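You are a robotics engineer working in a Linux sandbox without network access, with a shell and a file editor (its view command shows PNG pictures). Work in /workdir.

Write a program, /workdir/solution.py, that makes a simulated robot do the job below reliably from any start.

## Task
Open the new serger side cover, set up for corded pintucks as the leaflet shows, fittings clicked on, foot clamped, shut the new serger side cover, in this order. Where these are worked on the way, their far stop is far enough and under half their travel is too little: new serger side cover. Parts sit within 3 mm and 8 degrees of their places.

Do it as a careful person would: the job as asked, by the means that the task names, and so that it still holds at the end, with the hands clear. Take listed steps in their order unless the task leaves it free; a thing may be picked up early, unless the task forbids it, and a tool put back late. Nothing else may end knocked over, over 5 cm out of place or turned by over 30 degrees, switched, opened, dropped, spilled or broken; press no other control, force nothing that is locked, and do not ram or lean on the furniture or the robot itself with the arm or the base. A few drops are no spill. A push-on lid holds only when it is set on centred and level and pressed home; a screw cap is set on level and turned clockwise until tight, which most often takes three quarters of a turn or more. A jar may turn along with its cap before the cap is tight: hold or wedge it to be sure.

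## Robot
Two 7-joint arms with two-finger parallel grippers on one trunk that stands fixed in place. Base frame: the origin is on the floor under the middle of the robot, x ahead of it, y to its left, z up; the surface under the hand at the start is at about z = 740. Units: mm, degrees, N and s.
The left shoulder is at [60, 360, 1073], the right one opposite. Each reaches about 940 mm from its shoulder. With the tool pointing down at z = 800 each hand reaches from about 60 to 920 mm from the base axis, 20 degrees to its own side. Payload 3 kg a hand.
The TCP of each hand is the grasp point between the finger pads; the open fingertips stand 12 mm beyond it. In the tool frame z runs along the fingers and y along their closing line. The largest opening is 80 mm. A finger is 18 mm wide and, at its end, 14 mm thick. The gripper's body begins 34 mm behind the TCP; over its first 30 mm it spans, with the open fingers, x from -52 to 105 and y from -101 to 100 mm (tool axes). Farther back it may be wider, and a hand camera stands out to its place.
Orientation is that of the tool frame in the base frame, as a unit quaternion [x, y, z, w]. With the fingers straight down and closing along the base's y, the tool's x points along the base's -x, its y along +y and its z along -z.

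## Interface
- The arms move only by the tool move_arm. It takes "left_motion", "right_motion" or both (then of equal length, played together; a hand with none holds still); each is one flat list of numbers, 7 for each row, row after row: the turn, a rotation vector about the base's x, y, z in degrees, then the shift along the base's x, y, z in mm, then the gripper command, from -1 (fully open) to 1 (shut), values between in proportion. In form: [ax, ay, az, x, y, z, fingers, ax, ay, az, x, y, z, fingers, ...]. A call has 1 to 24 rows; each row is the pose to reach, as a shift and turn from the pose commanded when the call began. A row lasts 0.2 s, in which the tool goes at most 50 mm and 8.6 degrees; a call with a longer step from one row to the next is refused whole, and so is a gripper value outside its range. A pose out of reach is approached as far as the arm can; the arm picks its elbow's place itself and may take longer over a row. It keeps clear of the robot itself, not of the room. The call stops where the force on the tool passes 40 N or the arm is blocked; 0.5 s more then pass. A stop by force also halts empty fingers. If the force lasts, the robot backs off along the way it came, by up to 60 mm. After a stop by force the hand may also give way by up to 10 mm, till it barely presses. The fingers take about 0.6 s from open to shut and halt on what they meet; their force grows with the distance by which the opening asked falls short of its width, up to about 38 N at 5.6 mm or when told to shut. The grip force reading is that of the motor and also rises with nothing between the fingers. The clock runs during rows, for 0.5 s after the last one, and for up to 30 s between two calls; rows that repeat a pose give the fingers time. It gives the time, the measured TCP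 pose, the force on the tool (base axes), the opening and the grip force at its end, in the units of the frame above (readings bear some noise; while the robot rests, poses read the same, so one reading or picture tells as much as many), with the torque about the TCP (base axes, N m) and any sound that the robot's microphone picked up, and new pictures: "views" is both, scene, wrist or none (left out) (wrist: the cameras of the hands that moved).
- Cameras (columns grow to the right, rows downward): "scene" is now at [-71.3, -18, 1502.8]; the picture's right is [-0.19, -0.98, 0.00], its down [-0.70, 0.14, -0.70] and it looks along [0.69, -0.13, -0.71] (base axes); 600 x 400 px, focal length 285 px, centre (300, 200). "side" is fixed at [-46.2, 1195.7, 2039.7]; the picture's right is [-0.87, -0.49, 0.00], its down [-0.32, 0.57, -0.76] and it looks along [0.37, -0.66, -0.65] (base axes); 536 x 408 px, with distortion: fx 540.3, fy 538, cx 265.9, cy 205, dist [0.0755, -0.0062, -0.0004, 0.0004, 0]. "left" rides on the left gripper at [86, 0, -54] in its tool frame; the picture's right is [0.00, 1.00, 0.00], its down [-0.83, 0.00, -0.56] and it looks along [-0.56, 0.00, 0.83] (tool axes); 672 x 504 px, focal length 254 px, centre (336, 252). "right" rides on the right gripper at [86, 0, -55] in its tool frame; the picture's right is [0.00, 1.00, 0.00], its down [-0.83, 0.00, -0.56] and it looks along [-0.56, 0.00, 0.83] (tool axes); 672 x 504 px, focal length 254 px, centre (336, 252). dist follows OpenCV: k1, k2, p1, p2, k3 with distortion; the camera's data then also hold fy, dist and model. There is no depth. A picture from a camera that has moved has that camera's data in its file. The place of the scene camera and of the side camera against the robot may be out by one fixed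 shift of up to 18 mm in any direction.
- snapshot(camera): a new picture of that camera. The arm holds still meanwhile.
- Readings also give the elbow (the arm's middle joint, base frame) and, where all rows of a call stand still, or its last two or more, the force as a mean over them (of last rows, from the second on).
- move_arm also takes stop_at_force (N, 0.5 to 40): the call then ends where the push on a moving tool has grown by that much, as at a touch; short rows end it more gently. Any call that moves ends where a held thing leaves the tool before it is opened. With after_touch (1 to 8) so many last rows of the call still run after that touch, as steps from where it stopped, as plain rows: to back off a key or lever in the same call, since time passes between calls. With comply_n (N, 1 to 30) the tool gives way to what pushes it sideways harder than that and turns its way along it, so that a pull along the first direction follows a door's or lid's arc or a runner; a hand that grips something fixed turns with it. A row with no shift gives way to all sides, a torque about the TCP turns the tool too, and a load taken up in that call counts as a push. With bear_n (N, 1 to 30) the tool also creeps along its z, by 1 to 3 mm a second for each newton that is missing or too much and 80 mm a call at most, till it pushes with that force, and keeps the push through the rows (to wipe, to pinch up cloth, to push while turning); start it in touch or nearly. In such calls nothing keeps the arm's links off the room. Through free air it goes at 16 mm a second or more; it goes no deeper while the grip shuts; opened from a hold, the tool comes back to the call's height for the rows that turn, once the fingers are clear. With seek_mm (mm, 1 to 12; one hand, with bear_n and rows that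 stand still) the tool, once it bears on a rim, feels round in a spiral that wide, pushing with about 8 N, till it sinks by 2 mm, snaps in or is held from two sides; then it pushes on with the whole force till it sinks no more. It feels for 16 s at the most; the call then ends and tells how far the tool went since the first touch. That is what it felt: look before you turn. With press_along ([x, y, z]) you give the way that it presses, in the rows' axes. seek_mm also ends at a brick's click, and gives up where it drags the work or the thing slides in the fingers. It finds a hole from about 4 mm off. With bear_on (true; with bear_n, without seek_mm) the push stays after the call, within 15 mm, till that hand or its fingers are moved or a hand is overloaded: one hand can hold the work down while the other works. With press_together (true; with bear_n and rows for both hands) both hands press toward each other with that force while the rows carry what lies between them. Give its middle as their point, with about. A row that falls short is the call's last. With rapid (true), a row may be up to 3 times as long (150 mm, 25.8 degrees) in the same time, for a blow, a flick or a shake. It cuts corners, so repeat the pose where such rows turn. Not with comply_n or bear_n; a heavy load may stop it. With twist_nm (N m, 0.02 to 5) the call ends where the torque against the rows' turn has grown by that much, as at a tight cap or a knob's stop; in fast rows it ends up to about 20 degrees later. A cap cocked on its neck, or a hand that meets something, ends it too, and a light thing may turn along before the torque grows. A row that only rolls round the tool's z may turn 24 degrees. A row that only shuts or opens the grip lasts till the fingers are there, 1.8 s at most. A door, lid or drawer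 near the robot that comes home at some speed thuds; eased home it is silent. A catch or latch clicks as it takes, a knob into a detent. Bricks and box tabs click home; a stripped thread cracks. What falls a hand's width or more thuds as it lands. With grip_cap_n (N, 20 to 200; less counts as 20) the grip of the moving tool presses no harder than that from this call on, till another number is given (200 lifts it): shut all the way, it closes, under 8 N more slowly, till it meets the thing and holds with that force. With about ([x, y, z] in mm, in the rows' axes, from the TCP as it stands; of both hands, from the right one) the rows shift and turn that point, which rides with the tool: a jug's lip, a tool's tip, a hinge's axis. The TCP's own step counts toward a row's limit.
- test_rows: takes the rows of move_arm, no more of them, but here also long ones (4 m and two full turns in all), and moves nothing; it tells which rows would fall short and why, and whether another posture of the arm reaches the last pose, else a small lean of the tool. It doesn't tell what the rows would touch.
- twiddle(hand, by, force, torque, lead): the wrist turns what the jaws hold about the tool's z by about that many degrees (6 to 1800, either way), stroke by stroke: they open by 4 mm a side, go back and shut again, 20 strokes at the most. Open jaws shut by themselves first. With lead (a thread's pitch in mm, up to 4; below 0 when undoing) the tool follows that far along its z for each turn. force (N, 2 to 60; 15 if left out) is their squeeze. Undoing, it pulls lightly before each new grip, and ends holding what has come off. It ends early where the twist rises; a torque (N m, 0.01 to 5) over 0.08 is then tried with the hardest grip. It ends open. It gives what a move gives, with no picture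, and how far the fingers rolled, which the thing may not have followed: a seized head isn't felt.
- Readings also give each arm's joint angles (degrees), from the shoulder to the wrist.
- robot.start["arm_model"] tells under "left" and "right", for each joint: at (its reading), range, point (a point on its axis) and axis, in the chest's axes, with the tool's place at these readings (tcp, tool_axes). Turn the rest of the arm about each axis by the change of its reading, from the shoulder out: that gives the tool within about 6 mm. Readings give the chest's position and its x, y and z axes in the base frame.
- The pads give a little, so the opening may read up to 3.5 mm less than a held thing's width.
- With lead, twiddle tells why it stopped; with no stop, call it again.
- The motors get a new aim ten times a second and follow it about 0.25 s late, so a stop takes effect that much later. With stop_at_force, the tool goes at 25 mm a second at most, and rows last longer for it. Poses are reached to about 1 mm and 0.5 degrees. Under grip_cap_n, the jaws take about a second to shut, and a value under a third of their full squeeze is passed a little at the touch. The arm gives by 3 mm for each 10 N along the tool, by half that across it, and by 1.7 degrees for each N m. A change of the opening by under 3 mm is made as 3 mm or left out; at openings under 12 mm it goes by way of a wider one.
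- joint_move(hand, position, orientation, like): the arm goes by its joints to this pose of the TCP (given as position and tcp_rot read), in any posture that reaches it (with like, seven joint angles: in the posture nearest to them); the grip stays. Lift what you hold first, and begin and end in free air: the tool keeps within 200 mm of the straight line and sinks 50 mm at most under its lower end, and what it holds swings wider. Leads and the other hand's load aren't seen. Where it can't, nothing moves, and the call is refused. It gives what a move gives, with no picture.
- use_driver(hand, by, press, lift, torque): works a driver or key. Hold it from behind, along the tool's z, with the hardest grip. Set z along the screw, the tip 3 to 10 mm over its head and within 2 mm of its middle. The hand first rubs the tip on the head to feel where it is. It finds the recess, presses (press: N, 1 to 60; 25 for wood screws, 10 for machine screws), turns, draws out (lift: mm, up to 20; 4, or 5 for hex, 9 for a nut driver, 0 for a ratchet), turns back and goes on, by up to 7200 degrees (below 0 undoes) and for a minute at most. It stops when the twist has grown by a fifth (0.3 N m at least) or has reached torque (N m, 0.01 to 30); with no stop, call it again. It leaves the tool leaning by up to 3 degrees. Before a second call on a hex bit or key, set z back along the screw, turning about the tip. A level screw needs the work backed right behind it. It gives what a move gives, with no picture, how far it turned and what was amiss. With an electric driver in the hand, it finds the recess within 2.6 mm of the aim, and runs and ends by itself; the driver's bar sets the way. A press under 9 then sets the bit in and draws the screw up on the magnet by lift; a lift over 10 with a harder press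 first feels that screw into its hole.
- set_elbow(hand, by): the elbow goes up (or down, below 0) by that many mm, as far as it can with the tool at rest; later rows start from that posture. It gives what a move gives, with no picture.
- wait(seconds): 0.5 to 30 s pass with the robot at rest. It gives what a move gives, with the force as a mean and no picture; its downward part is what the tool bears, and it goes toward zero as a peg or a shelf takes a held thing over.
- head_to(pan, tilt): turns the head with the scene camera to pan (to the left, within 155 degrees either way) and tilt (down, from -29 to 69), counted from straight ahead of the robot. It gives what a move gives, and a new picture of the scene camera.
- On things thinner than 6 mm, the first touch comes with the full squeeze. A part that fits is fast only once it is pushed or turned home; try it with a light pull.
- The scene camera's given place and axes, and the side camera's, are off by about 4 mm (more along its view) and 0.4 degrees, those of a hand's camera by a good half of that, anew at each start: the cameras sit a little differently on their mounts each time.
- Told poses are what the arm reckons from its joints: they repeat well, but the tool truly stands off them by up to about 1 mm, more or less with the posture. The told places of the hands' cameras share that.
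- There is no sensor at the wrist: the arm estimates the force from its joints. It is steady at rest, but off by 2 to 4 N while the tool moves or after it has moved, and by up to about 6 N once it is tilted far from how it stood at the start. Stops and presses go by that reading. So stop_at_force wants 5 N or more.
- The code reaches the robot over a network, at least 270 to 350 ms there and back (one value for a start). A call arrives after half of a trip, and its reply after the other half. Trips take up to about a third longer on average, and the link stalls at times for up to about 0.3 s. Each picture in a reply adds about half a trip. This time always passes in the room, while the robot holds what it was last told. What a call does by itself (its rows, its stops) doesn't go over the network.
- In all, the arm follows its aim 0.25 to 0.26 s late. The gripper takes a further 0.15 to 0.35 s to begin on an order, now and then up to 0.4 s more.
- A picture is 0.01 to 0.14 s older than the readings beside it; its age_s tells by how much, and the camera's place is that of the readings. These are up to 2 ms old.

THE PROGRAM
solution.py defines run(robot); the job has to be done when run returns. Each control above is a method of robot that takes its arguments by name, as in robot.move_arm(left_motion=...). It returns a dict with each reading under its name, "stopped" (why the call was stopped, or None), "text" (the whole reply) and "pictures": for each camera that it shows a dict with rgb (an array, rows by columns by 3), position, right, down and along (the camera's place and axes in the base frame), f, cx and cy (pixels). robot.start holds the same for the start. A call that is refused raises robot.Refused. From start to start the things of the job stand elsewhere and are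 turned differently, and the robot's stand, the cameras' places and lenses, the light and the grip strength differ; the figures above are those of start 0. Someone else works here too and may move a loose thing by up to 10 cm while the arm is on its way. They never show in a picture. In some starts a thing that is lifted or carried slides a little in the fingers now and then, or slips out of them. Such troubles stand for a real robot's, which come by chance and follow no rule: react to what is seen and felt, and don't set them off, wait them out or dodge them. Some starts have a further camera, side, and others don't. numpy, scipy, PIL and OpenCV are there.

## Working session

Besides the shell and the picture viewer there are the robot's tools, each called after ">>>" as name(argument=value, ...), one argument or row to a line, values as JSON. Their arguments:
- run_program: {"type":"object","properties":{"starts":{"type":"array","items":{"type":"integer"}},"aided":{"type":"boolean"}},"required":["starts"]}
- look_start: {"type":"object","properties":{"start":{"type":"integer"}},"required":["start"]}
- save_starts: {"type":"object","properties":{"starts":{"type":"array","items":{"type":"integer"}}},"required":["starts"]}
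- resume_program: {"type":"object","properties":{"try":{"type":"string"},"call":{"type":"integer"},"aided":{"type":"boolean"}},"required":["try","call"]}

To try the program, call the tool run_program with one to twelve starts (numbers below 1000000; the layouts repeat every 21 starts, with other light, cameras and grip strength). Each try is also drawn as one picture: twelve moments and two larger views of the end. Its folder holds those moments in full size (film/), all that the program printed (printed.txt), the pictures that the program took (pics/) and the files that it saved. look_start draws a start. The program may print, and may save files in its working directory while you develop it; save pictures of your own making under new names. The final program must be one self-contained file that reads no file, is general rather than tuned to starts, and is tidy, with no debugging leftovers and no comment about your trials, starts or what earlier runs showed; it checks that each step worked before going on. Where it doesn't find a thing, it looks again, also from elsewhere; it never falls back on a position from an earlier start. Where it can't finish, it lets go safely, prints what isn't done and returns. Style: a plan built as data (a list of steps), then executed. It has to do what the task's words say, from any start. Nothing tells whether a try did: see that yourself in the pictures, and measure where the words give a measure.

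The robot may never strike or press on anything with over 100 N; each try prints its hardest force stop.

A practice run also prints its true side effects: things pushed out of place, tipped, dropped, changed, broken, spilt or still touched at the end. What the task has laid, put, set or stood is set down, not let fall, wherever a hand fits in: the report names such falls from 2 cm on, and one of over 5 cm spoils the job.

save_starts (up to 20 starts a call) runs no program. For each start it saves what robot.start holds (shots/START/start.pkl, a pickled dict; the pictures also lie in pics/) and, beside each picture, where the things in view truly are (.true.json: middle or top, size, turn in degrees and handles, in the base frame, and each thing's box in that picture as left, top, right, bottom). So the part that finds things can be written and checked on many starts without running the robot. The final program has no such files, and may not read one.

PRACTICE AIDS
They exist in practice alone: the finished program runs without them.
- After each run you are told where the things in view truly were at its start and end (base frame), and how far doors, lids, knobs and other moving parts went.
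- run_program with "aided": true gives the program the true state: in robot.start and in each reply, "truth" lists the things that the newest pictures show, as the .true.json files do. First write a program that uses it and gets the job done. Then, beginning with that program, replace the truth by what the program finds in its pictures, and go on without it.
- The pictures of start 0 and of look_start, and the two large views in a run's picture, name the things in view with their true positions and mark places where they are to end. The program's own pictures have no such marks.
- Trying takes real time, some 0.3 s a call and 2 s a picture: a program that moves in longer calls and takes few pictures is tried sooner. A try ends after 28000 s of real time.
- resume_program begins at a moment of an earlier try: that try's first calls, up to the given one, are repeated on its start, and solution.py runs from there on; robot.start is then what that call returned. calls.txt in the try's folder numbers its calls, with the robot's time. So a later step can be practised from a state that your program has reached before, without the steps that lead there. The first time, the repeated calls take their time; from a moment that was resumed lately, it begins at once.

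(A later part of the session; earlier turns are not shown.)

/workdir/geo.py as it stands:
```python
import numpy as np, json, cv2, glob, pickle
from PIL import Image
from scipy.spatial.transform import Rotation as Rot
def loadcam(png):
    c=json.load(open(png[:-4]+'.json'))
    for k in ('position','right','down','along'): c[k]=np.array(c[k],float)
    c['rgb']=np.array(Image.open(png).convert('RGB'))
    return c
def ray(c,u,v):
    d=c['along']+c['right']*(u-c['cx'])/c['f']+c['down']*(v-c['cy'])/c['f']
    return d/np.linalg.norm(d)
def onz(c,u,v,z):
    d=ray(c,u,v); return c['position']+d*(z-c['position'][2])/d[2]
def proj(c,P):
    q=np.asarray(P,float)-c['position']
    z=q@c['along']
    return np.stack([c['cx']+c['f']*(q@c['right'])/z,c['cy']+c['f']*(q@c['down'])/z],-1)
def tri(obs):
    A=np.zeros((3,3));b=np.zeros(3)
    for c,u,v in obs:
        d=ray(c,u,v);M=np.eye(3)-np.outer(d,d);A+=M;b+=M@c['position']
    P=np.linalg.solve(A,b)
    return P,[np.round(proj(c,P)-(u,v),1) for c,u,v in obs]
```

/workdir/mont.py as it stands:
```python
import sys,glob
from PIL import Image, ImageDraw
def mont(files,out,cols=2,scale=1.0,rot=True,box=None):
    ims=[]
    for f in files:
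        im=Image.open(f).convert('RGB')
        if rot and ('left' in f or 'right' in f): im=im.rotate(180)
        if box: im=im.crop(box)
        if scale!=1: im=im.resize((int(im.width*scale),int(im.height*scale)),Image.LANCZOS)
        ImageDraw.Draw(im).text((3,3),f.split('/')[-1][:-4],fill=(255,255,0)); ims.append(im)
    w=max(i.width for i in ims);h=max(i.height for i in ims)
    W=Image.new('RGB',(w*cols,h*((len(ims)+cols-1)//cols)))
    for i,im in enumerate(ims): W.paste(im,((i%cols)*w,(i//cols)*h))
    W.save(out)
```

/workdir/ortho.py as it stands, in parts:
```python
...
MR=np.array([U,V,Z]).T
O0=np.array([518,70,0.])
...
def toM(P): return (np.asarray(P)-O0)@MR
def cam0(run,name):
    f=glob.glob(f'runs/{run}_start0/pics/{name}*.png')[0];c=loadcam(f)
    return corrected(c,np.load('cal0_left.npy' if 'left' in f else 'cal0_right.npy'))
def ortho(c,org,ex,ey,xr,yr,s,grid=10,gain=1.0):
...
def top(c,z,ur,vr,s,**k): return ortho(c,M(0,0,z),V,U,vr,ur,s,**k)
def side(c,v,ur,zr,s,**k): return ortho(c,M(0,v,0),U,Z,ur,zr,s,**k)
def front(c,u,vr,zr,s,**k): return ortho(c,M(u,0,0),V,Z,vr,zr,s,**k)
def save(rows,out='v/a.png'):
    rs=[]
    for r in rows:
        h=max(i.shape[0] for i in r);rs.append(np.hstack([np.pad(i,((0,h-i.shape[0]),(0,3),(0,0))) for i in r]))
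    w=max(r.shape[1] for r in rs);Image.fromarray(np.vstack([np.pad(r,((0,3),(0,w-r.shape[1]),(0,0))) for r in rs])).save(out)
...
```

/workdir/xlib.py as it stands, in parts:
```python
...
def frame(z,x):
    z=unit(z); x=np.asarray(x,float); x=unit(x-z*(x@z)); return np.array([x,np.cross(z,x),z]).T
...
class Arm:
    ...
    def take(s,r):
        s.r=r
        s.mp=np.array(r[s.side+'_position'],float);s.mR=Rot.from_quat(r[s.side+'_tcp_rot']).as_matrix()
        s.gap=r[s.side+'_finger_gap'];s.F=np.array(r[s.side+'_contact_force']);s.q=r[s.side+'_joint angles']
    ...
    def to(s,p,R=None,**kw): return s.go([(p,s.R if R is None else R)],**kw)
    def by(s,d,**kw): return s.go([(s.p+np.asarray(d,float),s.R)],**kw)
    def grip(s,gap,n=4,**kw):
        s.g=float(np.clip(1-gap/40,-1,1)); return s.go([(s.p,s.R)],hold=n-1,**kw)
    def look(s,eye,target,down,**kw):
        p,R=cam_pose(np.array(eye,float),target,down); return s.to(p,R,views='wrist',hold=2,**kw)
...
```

View /workdir/v/a.png

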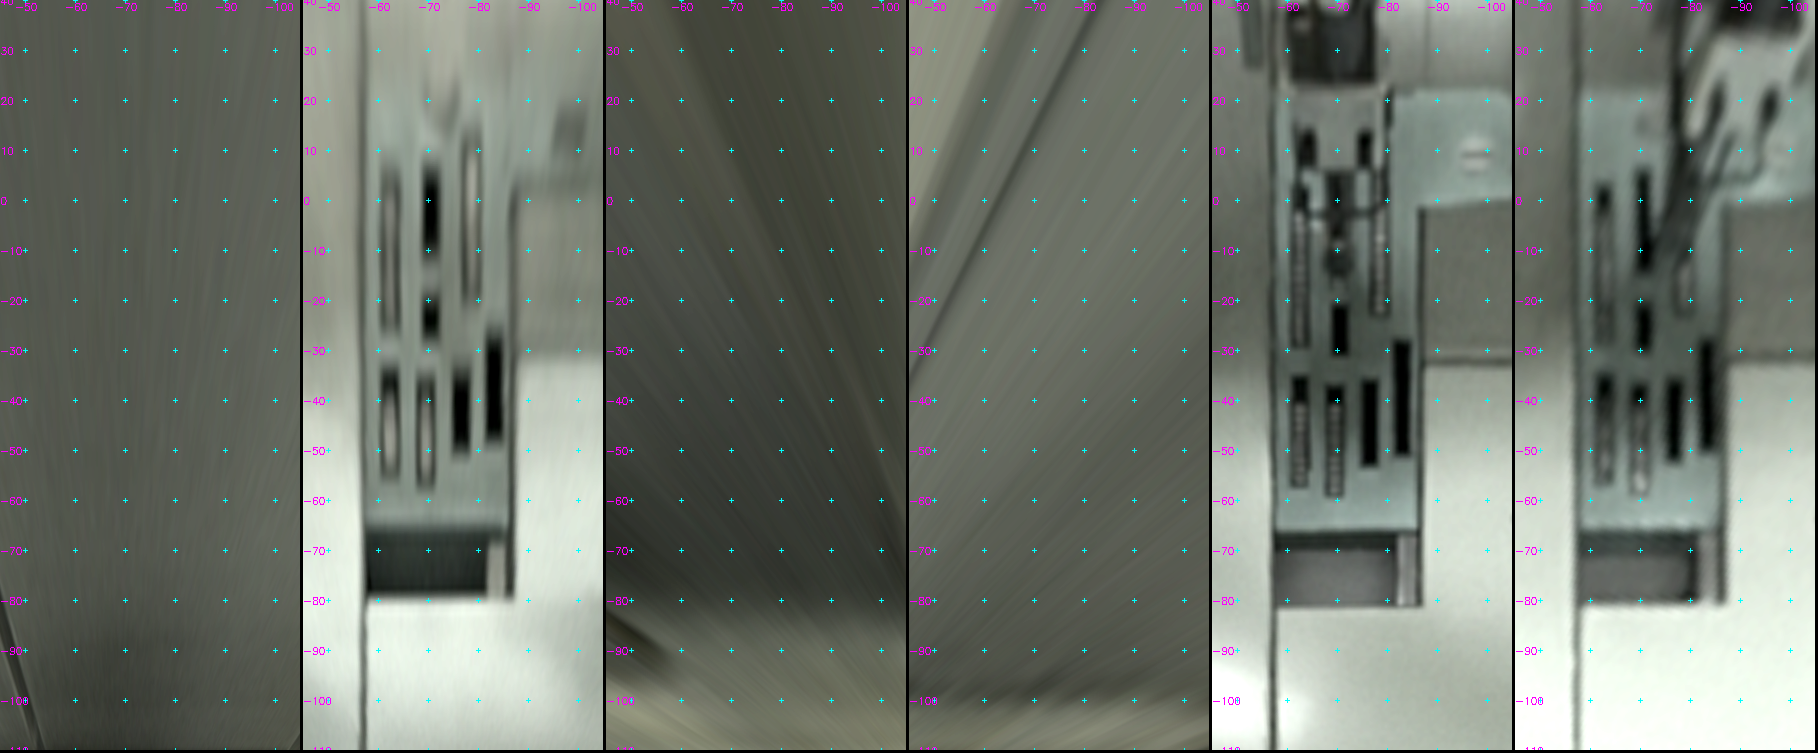

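```bash
cd /workdir; cat > /tmp/a.py <<'E'
import sys; sys.path.insert(0,'/workdir')
from ortho import *
a=side(cam0('004','012'),-70,(50,-60),(930,845),5,gain=1.8)
b=side(cam0('004','005'),-70,(50,-60),(930,845),5,gain=1.8)
c=front(cam0('005','047'),-20,(-30,-110),(930,845),5,gain=1.8)
d=front(cam0('004','009'),-20,(-30,-110),(930,845),5,gain=1.8)
e=side(cam0('004','004'),30,(60,-60),(950,820),4,gain=1.5)
f=side(cam0('004','004'),0,(130,-150),(900,730),3,gain=1.5)
save([[a,b,c],[d,e,f]])
E
python3 /tmp/a.py
```

```text
(no output)
```

View /workdir/v/a.png

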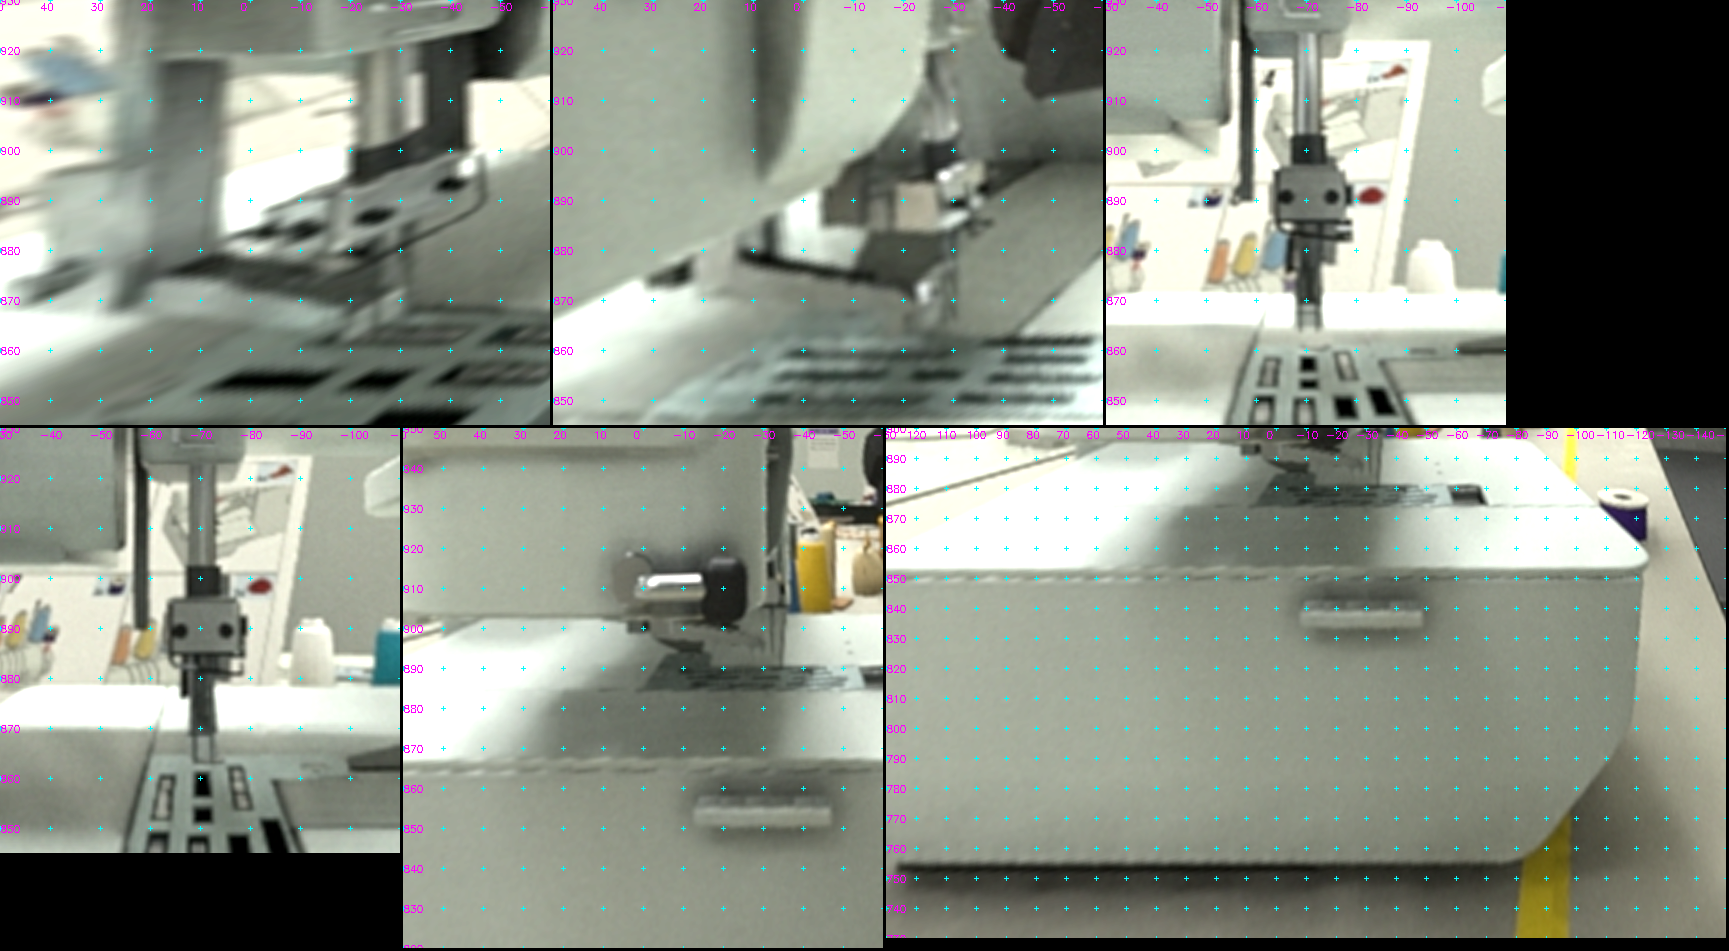

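```bash
cd /workdir; cat > /tmp/a.py <<'E'
import sys; sys.path.insert(0,'/workdir')
from ortho import *
cs=[cam0('005',n) for n in('034','035','036','038')]+[cam0('004','019')]
for c in cs: print(np.round(c['position']))
a=np.radians(-81);ex=np.array([np.cos(a),np.sin(a),0]);ey=np.array([-np.sin(a),np.cos(a),0])
save([[ortho(c,[593,250,764],ex,ey,(-20,20),(28,-28),8,gain=1.5,grid=5) for c in cs],
 [ortho(c,[605,200,760],ex,ey,(-20,20),(22,-18),8,gain=1.8,grid=5) for c in cs],
 [ortho(cs[1],[605,200,760],ex,Z,(-20,20),(18,-18),8,gain=1.8,grid=5),ortho(cs[4],[605,200,760],ey,Z,(20,-20),(18,-18),8,gain=1.8,grid=5),ortho(cs[4],np.array([593,250,760])-9.5*ex,ey,Z,(30,-30),(18,-18),8,gain=1.5,grid=5),ortho(cs[1],np.array([593,250,760])-21*ey,ex,Z,(-20,20),(18,-18),8,gain=1.8,grid=5)]])
E
python3 /tmp/a.py
```

```text
[513. 233. 853.]
[498. 231. 795.]
[549. 331. 821.]
[562. 153. 821.]
[583. 330. 851.]
```

View /workdir/v/a.png

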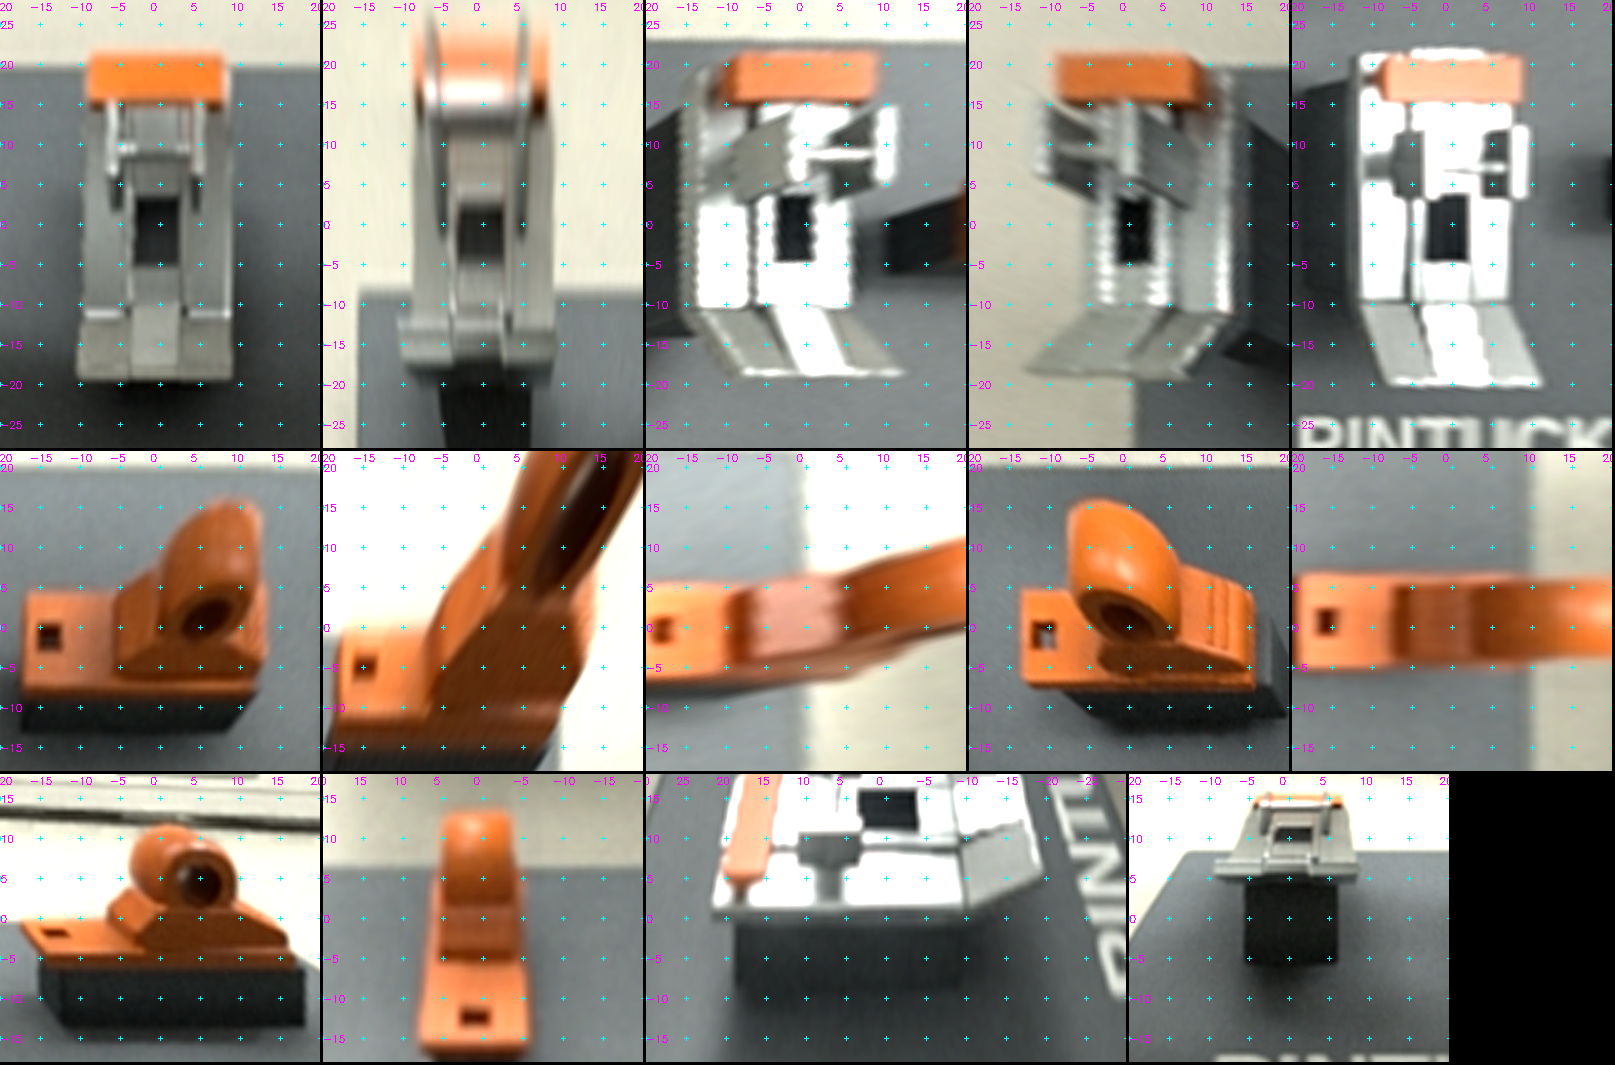

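```bash
cd /workdir; cat > lay.py <<'E'
from ortho import *
def things(s):
    th={}
    for f in sorted(glob.glob(f'shots/{s}/pics/*.true.json')):
        for t in json.load(open(f))['things']: th.setdefault((t['name'],tuple(t['centre'])),t)
    return list(th.values())
def origin(s):
    p=[t for t in things(s) if 'side cover' in t['name']][0]['pivot'];return np.array([p[0],p[1],0.])
E
cat > /tmp/a.py <<'E'
import sys; sys.path.insert(0,'/workdir')
from lay import *
for s in range(21):
    O=origin(s);T=things(s)
    f=lambda n:' '.join('(%d,%d%s)'%(*((np.array(t['centre'])-O)@MR)[:2],(',%d'%((t['yaw']-20+180)%360-180) if n in('corded tuck foot','thread bar') else '')) for t in T if t['name']==n)
    print(s,O[:2],'F',f('corded tuck foot'),'G',f('pintuck guide'),'H',f('cone holder'),'C',f('serger cone'),'R',f('cord reel'),'K',f('reel cap'),'B',f('thread bar'))
ims=[]
for s in range(21):
    c=loadcam(f'shots/{s}/pics/000_left.png');d=origin(s)-O0
    up=np.array([170,0,257])/308.1
    ims.append(ortho(c,np.array([743,0,740])+d,[0,1,0],up,(600,-50),(330,-70),0.48,grid=0,gain=1.3))
save([ims[i:i+6] for i in range(0,21,6)])
E
python3 /tmp/a.py
```

```text
0 [518.  70.] F (132,143,-101) G (126,92) H (-27,-330) (-97,-470) (-174,-565) C (51,-565) (-62,-629) (-24,-490) R (-243,-306) K (-135,-355) B (173,-434,163)
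1 [518.  70.] F (116,256,-142) G (79,221) H (-143,-355) (-19,-464) (-202,-545) C (120,-450) (11,-636) (-75,-285) R (-233,-283) K (-74,-414) B (302,-497,-174)
2 [568. 120.] F (222,105,-125) G (196,60) H (-78,-413) (-111,-491) (-213,-556) C (-39,-518) (-71,-627) (121,-410) R (-154,-328) K (-241,-289) B (174,-570,-174)
3 [468. 120.] F (61,139,-142) G (24,104) H (-113,-403) (-83,-501) (-231,-569) C (-9,-534) (71,-580) (12,-404) R (-69,-310) K (-175,-456) B (219,-483,-168)
4 [468.  20.] F (96,248,-131) G (67,207) H (-7,-344) (-13,-542) (-223,-583) C (86,-475) (-17,-634) (-10,-433) R (-73,-308) K (-90,-514) B (310,-462,165)
5 [468. 120.] F (213,195,-75) G (230,147) H (-108,-363) (-117,-485) (-154,-580) C (-34,-513) (-80,-621) (2,-417) R (-116,-284) K (-185,-479) B (120,-599,131)
6 [518. -30.] F (30,144,-114) G (12,96) H (-123,-368) (-97,-476) (-132,-586) C (-32,-533) (66,-628) (43,-392) R (-79,-253) K (-52,-412) B (156,-542,145)
7 [518.  70.] F (153,280,-109) G (140,230) H (1,-458) (-83,-442) (-138,-568) C (90,-545) (-56,-600) (-67,-317) R (-174,-373) K (-248,-339) B (194,-447,156)
8 [468. 120.] F (154,192,-74) G (171,144) H (-113,-355) (-60,-498) (-109,-609) C (97,-453) (11,-596) (4,-425) R (-85,-279) K (-282,-401) B (310,-508,-174)
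9 [518. 170.] F (166,205,-110) G (153,155) H (-26,-346) (-113,-478) (-186,-582) C (69,-553) (-44,-541) (49,-434) R (-121,-320) K (-143,-384) B (238,-466,169)
10 [468.  20.] F (173,265,-116) G (154,218) H (-81,-406) (-156,-376) (-144,-601) C (-22,-522) (44,-606) (29,-456) R (-77,-319) K (-190,-485) B (246,-548,134)
11 [518.  70.] F (140,142,-73) G (159,95) H (-80,-274) (-59,-456) (-175,-593) C (39,-537) (-30,-612) (39,-437) R (-151,-395) K (-276,-408) B (247,-494,160)
12 [468.  20.] F (102,113,-138) G (67,76) H (-139,-362) (-32,-535) (-105,-475) C (72,-525) (-39,-648) (9,-409) R (-96,-258) K (-177,-426) B (193,-437,-179)
13 [618. 170.] F (196,217,-137) G (161,180) H (-99,-407) (-5,-423) (-185,-581) C (-21,-511) (-60,-648) (-69,-320) R (-176,-382) K (-96,-492) B (141,-580,-179)
14 [518. 170.] F (43,159,-78) G (58,110) H (-7,-411) (-118,-476) (-159,-543) C (64,-541) (-24,-518) (-83,-282) R (-237,-314) K (-144,-367) B (252,-503,163)
15 [518. 170.] F (161,154,-93) G (162,102) H (-63,-408) (-145,-390) (-112,-494) C (64,-548) (-51,-603) (75,-425) R (-61,-336) K (-136,-324) B (293,-508,130)
16 [468. 120.] F (145,122,-132) G (114,81) H (-151,-385) (-98,-492) (-174,-561) C (84,-513) (-8,-578) (14,-426) R (-89,-284) K (-265,-387) B (306,-458,-173)
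17 [618. -30.] F (174,235,-103) G (166,185) H (-130,-345) (-113,-490) (-198,-524) C (-19,-523) (-52,-625) (20,-397) R (-237,-301) K (-67,-425) B (186,-529,152)
18 [518. 170.] F (105,274,-116) G (85,226) H (-91,-416) (-2,-410) (-188,-568) C (36,-550) (-35,-611) (-66,-291) R (-157,-340) K (-180,-405) B (219,-526,160)
19 [418. -30.] F (99,241,-117) G (79,194) H (2,-387) (-154,-380) (-142,-568) C (48,-534) (-14,-625) (-18,-462) R (-65,-324) K (-190,-475) B (193,-442,178)
20 [518.  70.] F (61,153,-126) G (34,109) H (-93,-286) (-109,-392) (-57,-612) C (-18,-524) (66,-587) (0,-438) R (-16,-335) K (-169,-345) B (297,-526,158)
```

View /workdir/v/a.png

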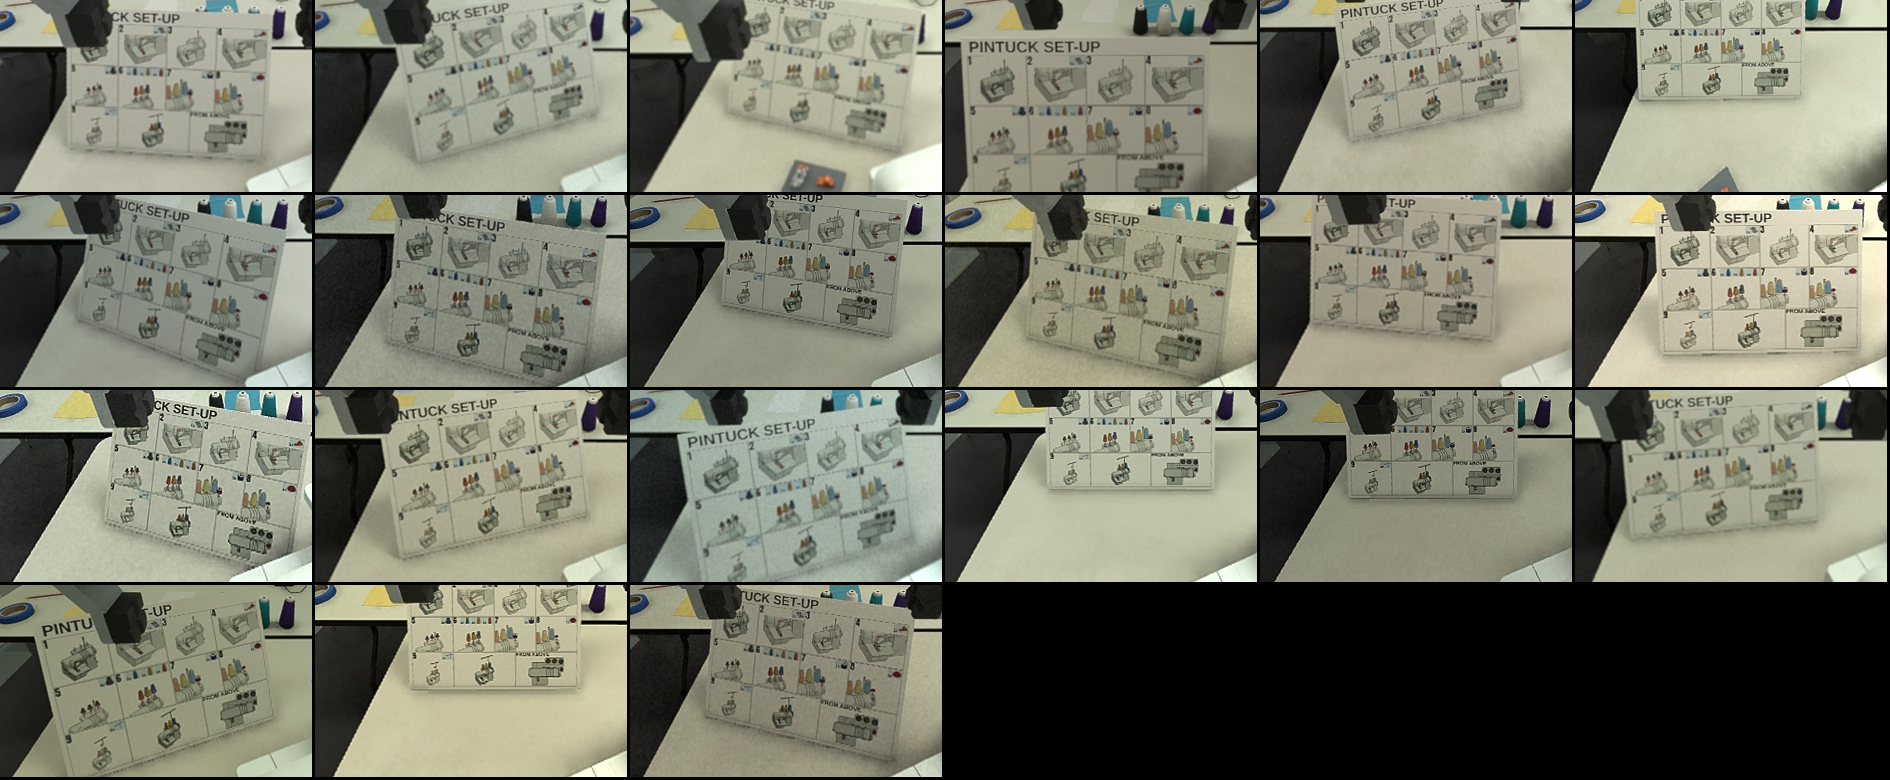

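```bash
cd /workdir; cat > /tmp/a.py <<'E'
import sys; sys.path.insert(0,'/workdir')
from ortho import *
cs={n:cam0('004',n) for n in('022','023','024','026')}
# coordinates read in the montage (rotated 180, cropped by 40 rows)
def o(n,x,y): return (cs[n],671-x,503-(y+40))
def t(name,*a):
    P,r=tri([o(*b) for b in a]);print(name,np.round(toM(P),1),r);return P
t('pin1',('022',279,150),('023',945-672,141),('024',1670-1344,115),('026',389,590-464))
t('pin2',('022',335,150),('024',1711-1344,130),('026',408,609-464))
t('pin3',('022',393,150),('023',1074-672,144),('024',1766-1344,157),('026',437,641-464))
t('pin4',('022',404,227),('023',1096-672,208),('024',1707-1344,204),('026',315,651-464))
t('mast',('022',365,119),('023',1040-672,16))
t('pin3b',('023',1066-672,182),('024',1755-1344,205),('026',423,704-464))
t('pin4b',('023',1085-672,243),('024',1702-1344,253),('026',319,715-464))
save([[top(cs['022'],940,(220,-60),(-100,-380),3),side(cs['026'],-300,(-60,220),(1130,850),3)]])
E
python3 /tmp/a.py
```

```text
pin1 [ 151.3 -189.2 1009.9] [array([0.1, 1.9]), array([-0.6, -1.8]), array([0.1, 0.7]), array([ 0.9, -0.2])]
pin2 [ 150.6 -259.9 1010.4] [array([-0.5,  2.2]), array([ 0.6, -1.9]), array([1.4, 0.8])]
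pin3 [ 148.4 -334.6 1009.4] [array([-2.1,  0.9]), array([1.7, 0.3]), array([ 0.8, -0.9]), array([0.9, 0. ])]
pin4 [  52.9 -339.7 1009.5] [array([-1.7,  3.4]), array([ 0.9, -1.9]), array([ 2. , -0.5]), array([1.8, 0.5])]
mast [  98.2 -278.9 1144.3] [array([-0.1, -0. ]), array([ 0.1, -0. ])]
pin3b [ 147.1 -338.2  948.6] [array([0.3, 0.7]), array([-0.3, -0.3]), array([ 1. , -0.4])]
pin4b [  52.6 -343.6  949.9] [array([1.3, 0.5]), array([-1.8,  0.1]), array([ 2.2, -0.2])]
```

View /workdir/v/a.png

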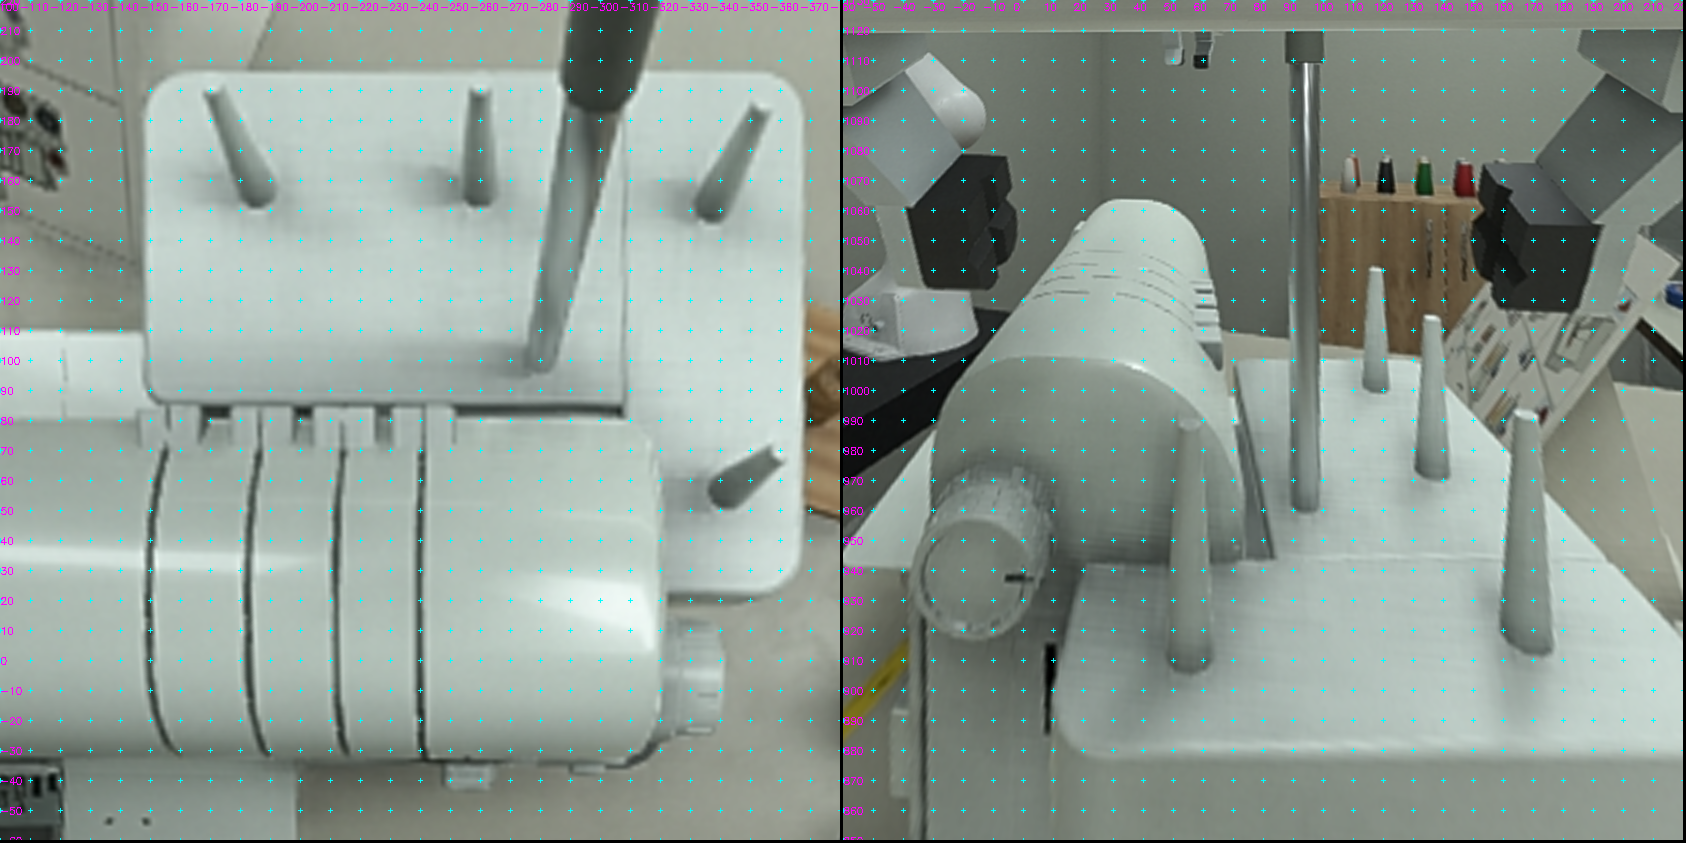

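```bash
cd /workdir
cat > /tmp/a.py <<'E'
import sys; sys.path.insert(0,'/workdir')
from lay import *
ims=[]
for s in range(21):
    c=loadcam(f'shots/{s}/pics/000_right.png')
    ims.append(ortho(c,origin(s)+[0,0,740],V,U,(-200,-950),(400,-350),0.42,grid=0))
save([ims[i:i+6] for i in range(0,21,6)])
E
python3 /tmp/a.py
```

```text
(no output)
```

View /workdir/v/a.png

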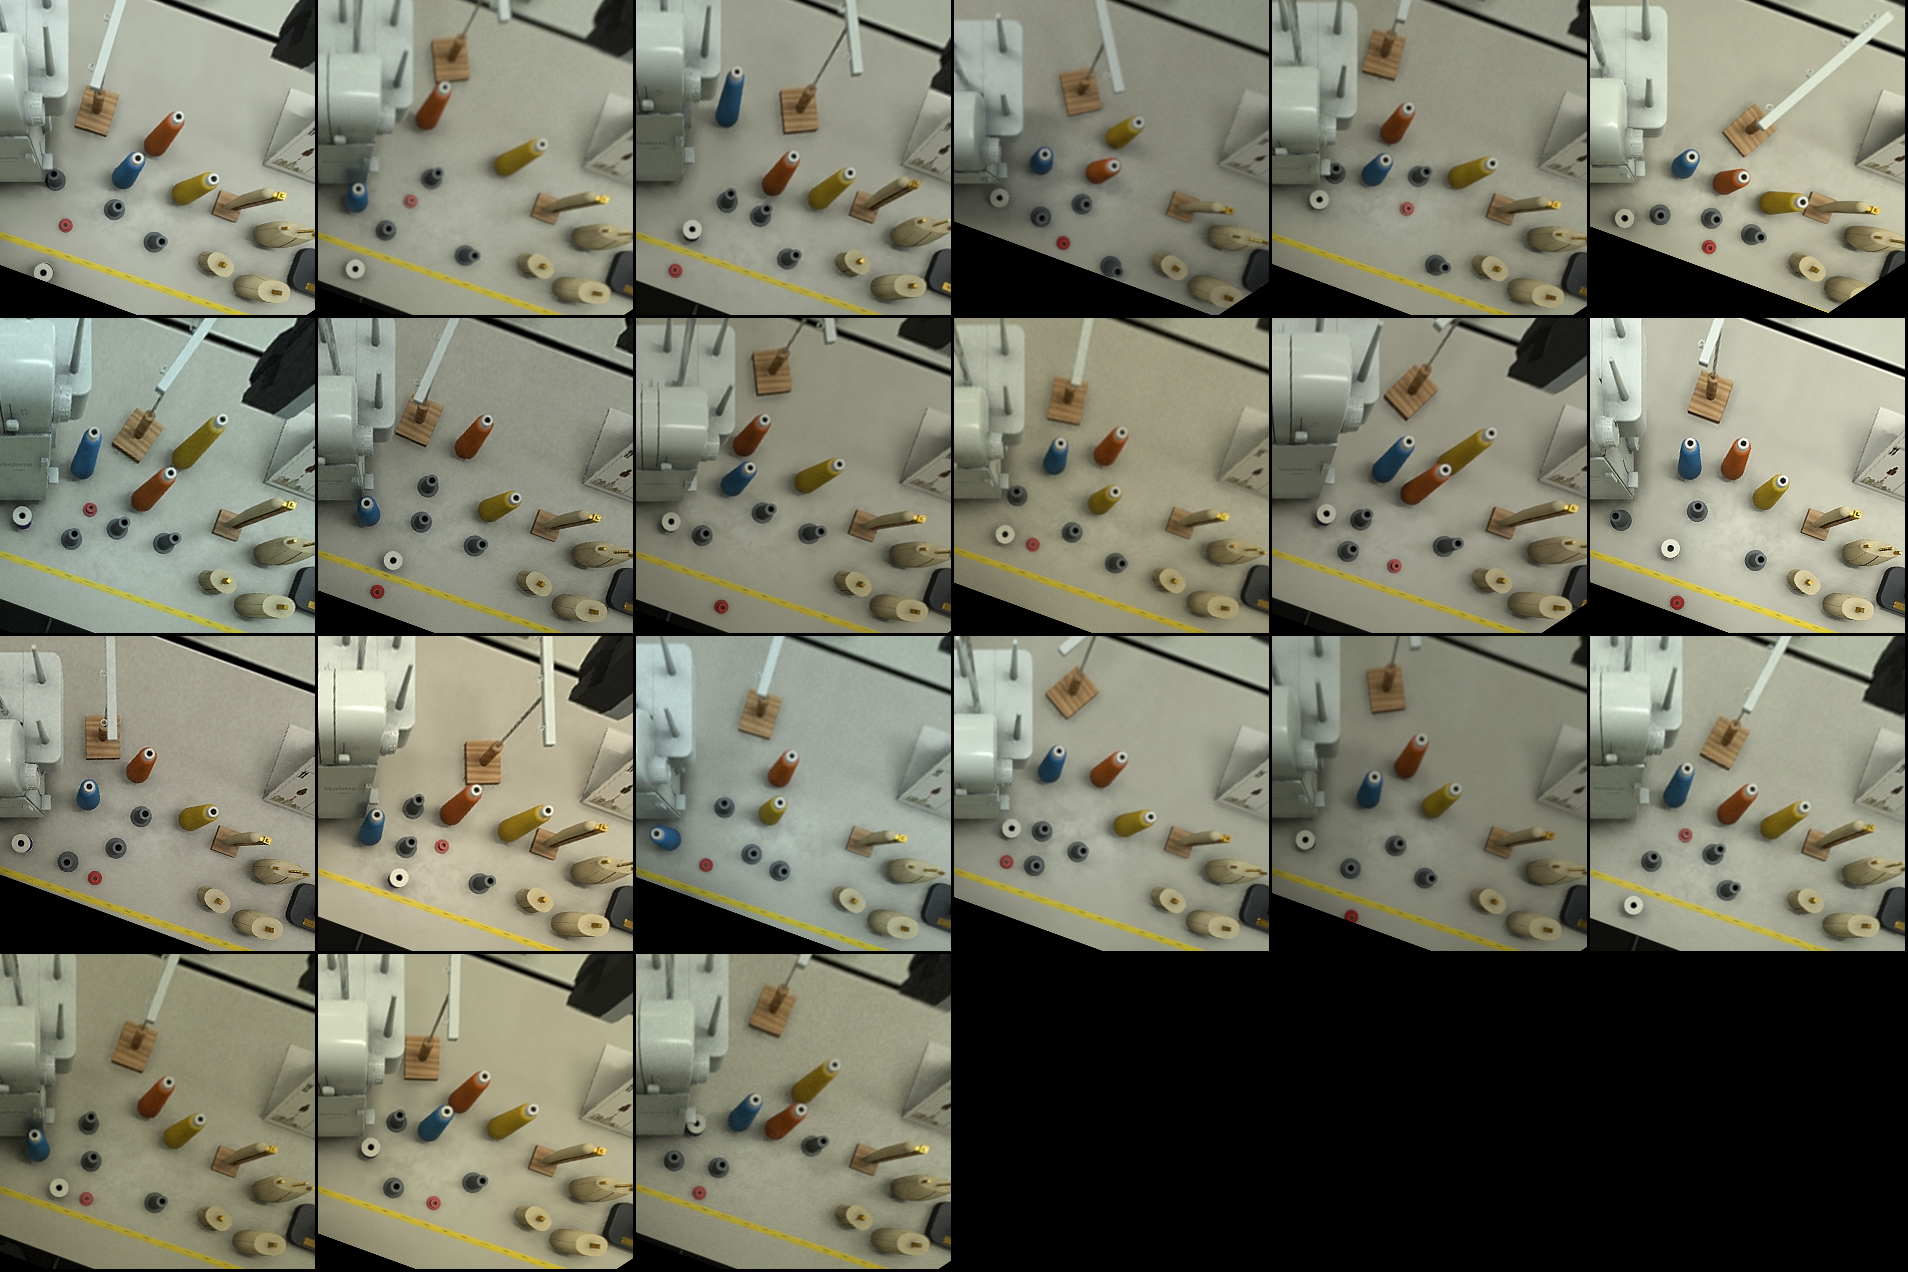

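```bash
cd /workdir; cat >> xlib.py <<'E'
D=frame([0,0,-1],[-1,0,0])
def rz(a): return Rot.from_euler('z',a,degrees=True).as_matrix()
def lean(az,tilt,flip=False):
    """fingers point down and toward azimuth az (machine frame); camera underneath unless flip"""
    R=rz(az+20)@Rot.from_euler('y',-tilt,degrees=True).as_matrix()@D
    return R@rz(180) if flip else R
def st(r,names):
    T=r['truth'] if isinstance(r['truth'],list) else r['truth']['things']
    return [(t['name'],np.round((np.array(t['centre'])-O)@MR,1).tolist(),t.get('now',t.get('yaw')),t.get('tilt')) for t in T if any(n in t['name'] for n in names)]
O=np.array([518,70,0.])
def M(u,v,z): return O+U*u+V*v+Z*z
def toM(p): return np.round((p-O)@MR,1)
def info(A,tag=''):
    r=A.r;print(tag,'t',r['time'],toM(A.mp),'F',np.round(A.F@MR,1),'gap',A.gap,r[A.side+'_grip_force'],'snd',r.get('sound'),r['stopped'])
E
cat > e4.py <<'E'
def run(robot):
    L=Arm(robot,'left');Rr=Arm(robot,'right')
    def lk(A,e,t,d):
        r=A.look(M(*e),M(*t),MR@np.array(d,float));print(e,np.round(A.mp),A.q)
    Rr.to([500,-400,1200],D)
    for e,d in [((-150,-500,1100),(1,0,0)),((-100,-560,1100),(1,1,0)),((-120,-450,1120),(1,-1,0)),((-60,-600,1120),(0,1,0)),((-180,-560,1050),(1,0.3,0)),((-150,-400,1080),(0.3,-1,0))]:
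        lk(Rr,e,(30,-520,780),d)
    lk(Rr,(-200,-330,950),(-20,-300,830),(0,0,1))
    lk(Rr,(-120,-480,1000),(20,-320,850),(0,0,1))
    lk(Rr,(20,-560,1000),(60,-320,880),(0,0,1))
    lk(Rr,(60,-590,1000),(150,-430,880),(0,0,1))
    lk(Rr,(80,-500,1100),(100,-300,1000),(0,0,1))
    lk(Rr,(60,-450,1200),(110,-280,1050),(0,0,1))
    lk(Rr,(30,-340,1240),(98,-279,1144),(0,0,1))
    lk(Rr,(-20,-250,1230),(98,-279,1100),(0,0,1))
    lk(Rr,(0,-200,1150),(150,-230,1000),(0,0,1))
    lk(Rr,(-60,-230,1250),(98,-279,1100),(0,0,1))
    Rr.to([500,-400,1250],D)
    print(robot.test_rows(right_motion=[0,0,0,300,0,0,-1,0,0,0,600,0,0,-1])['text'])
    L.to([480,300,1100],D)
    lk(L,(-22,200,880),(-22,-70,870),(0,0,1))
    lk(L,(30,200,880),(-22,-70,870),(0,0,1))
    R=lean(-90,78,True)
    L.to([480,350,1000],D)
    L.to([480,350,1000],rz(100)@D)
    p=M(-30,120,900)
    r=robot.joint_move(hand='left',position=list(p),orientation=list(Rot.from_matrix(R).as_quat()));print(r['text'])
    L.take(r);L.p,L.R=L.mp,L.mR
    L.grip(60)
    L.to(M(-30,40,850),R,views='both',hold=2);info(L)
    L.to(M(-30,14.5,843.5),R,step=5,views='both',stop_at_force=8);info(L)
    L.grip(0,6,views='both');info(L)
    h=L.p.copy()
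    for a in (4,8,12,18,24):
        c,s=np.cos(np.radians(a)),np.sin(np.radians(a))
        r=L.to(h+V*(4*c+83*s-4)+Z*(83*c-4*s-83),R,step=2,views='both');info(L,a);print(st(r,['side cover']))
    print(r['text'])
    L.grip(60,6,views='both');info(L);print(st(L.r,['side cover']))
    L.by(V*60+Z*20,views='both');print(st(L.r,['side cover']))
E
cat xlib.py e4.py > solution.py
```

```text
(no output)
```

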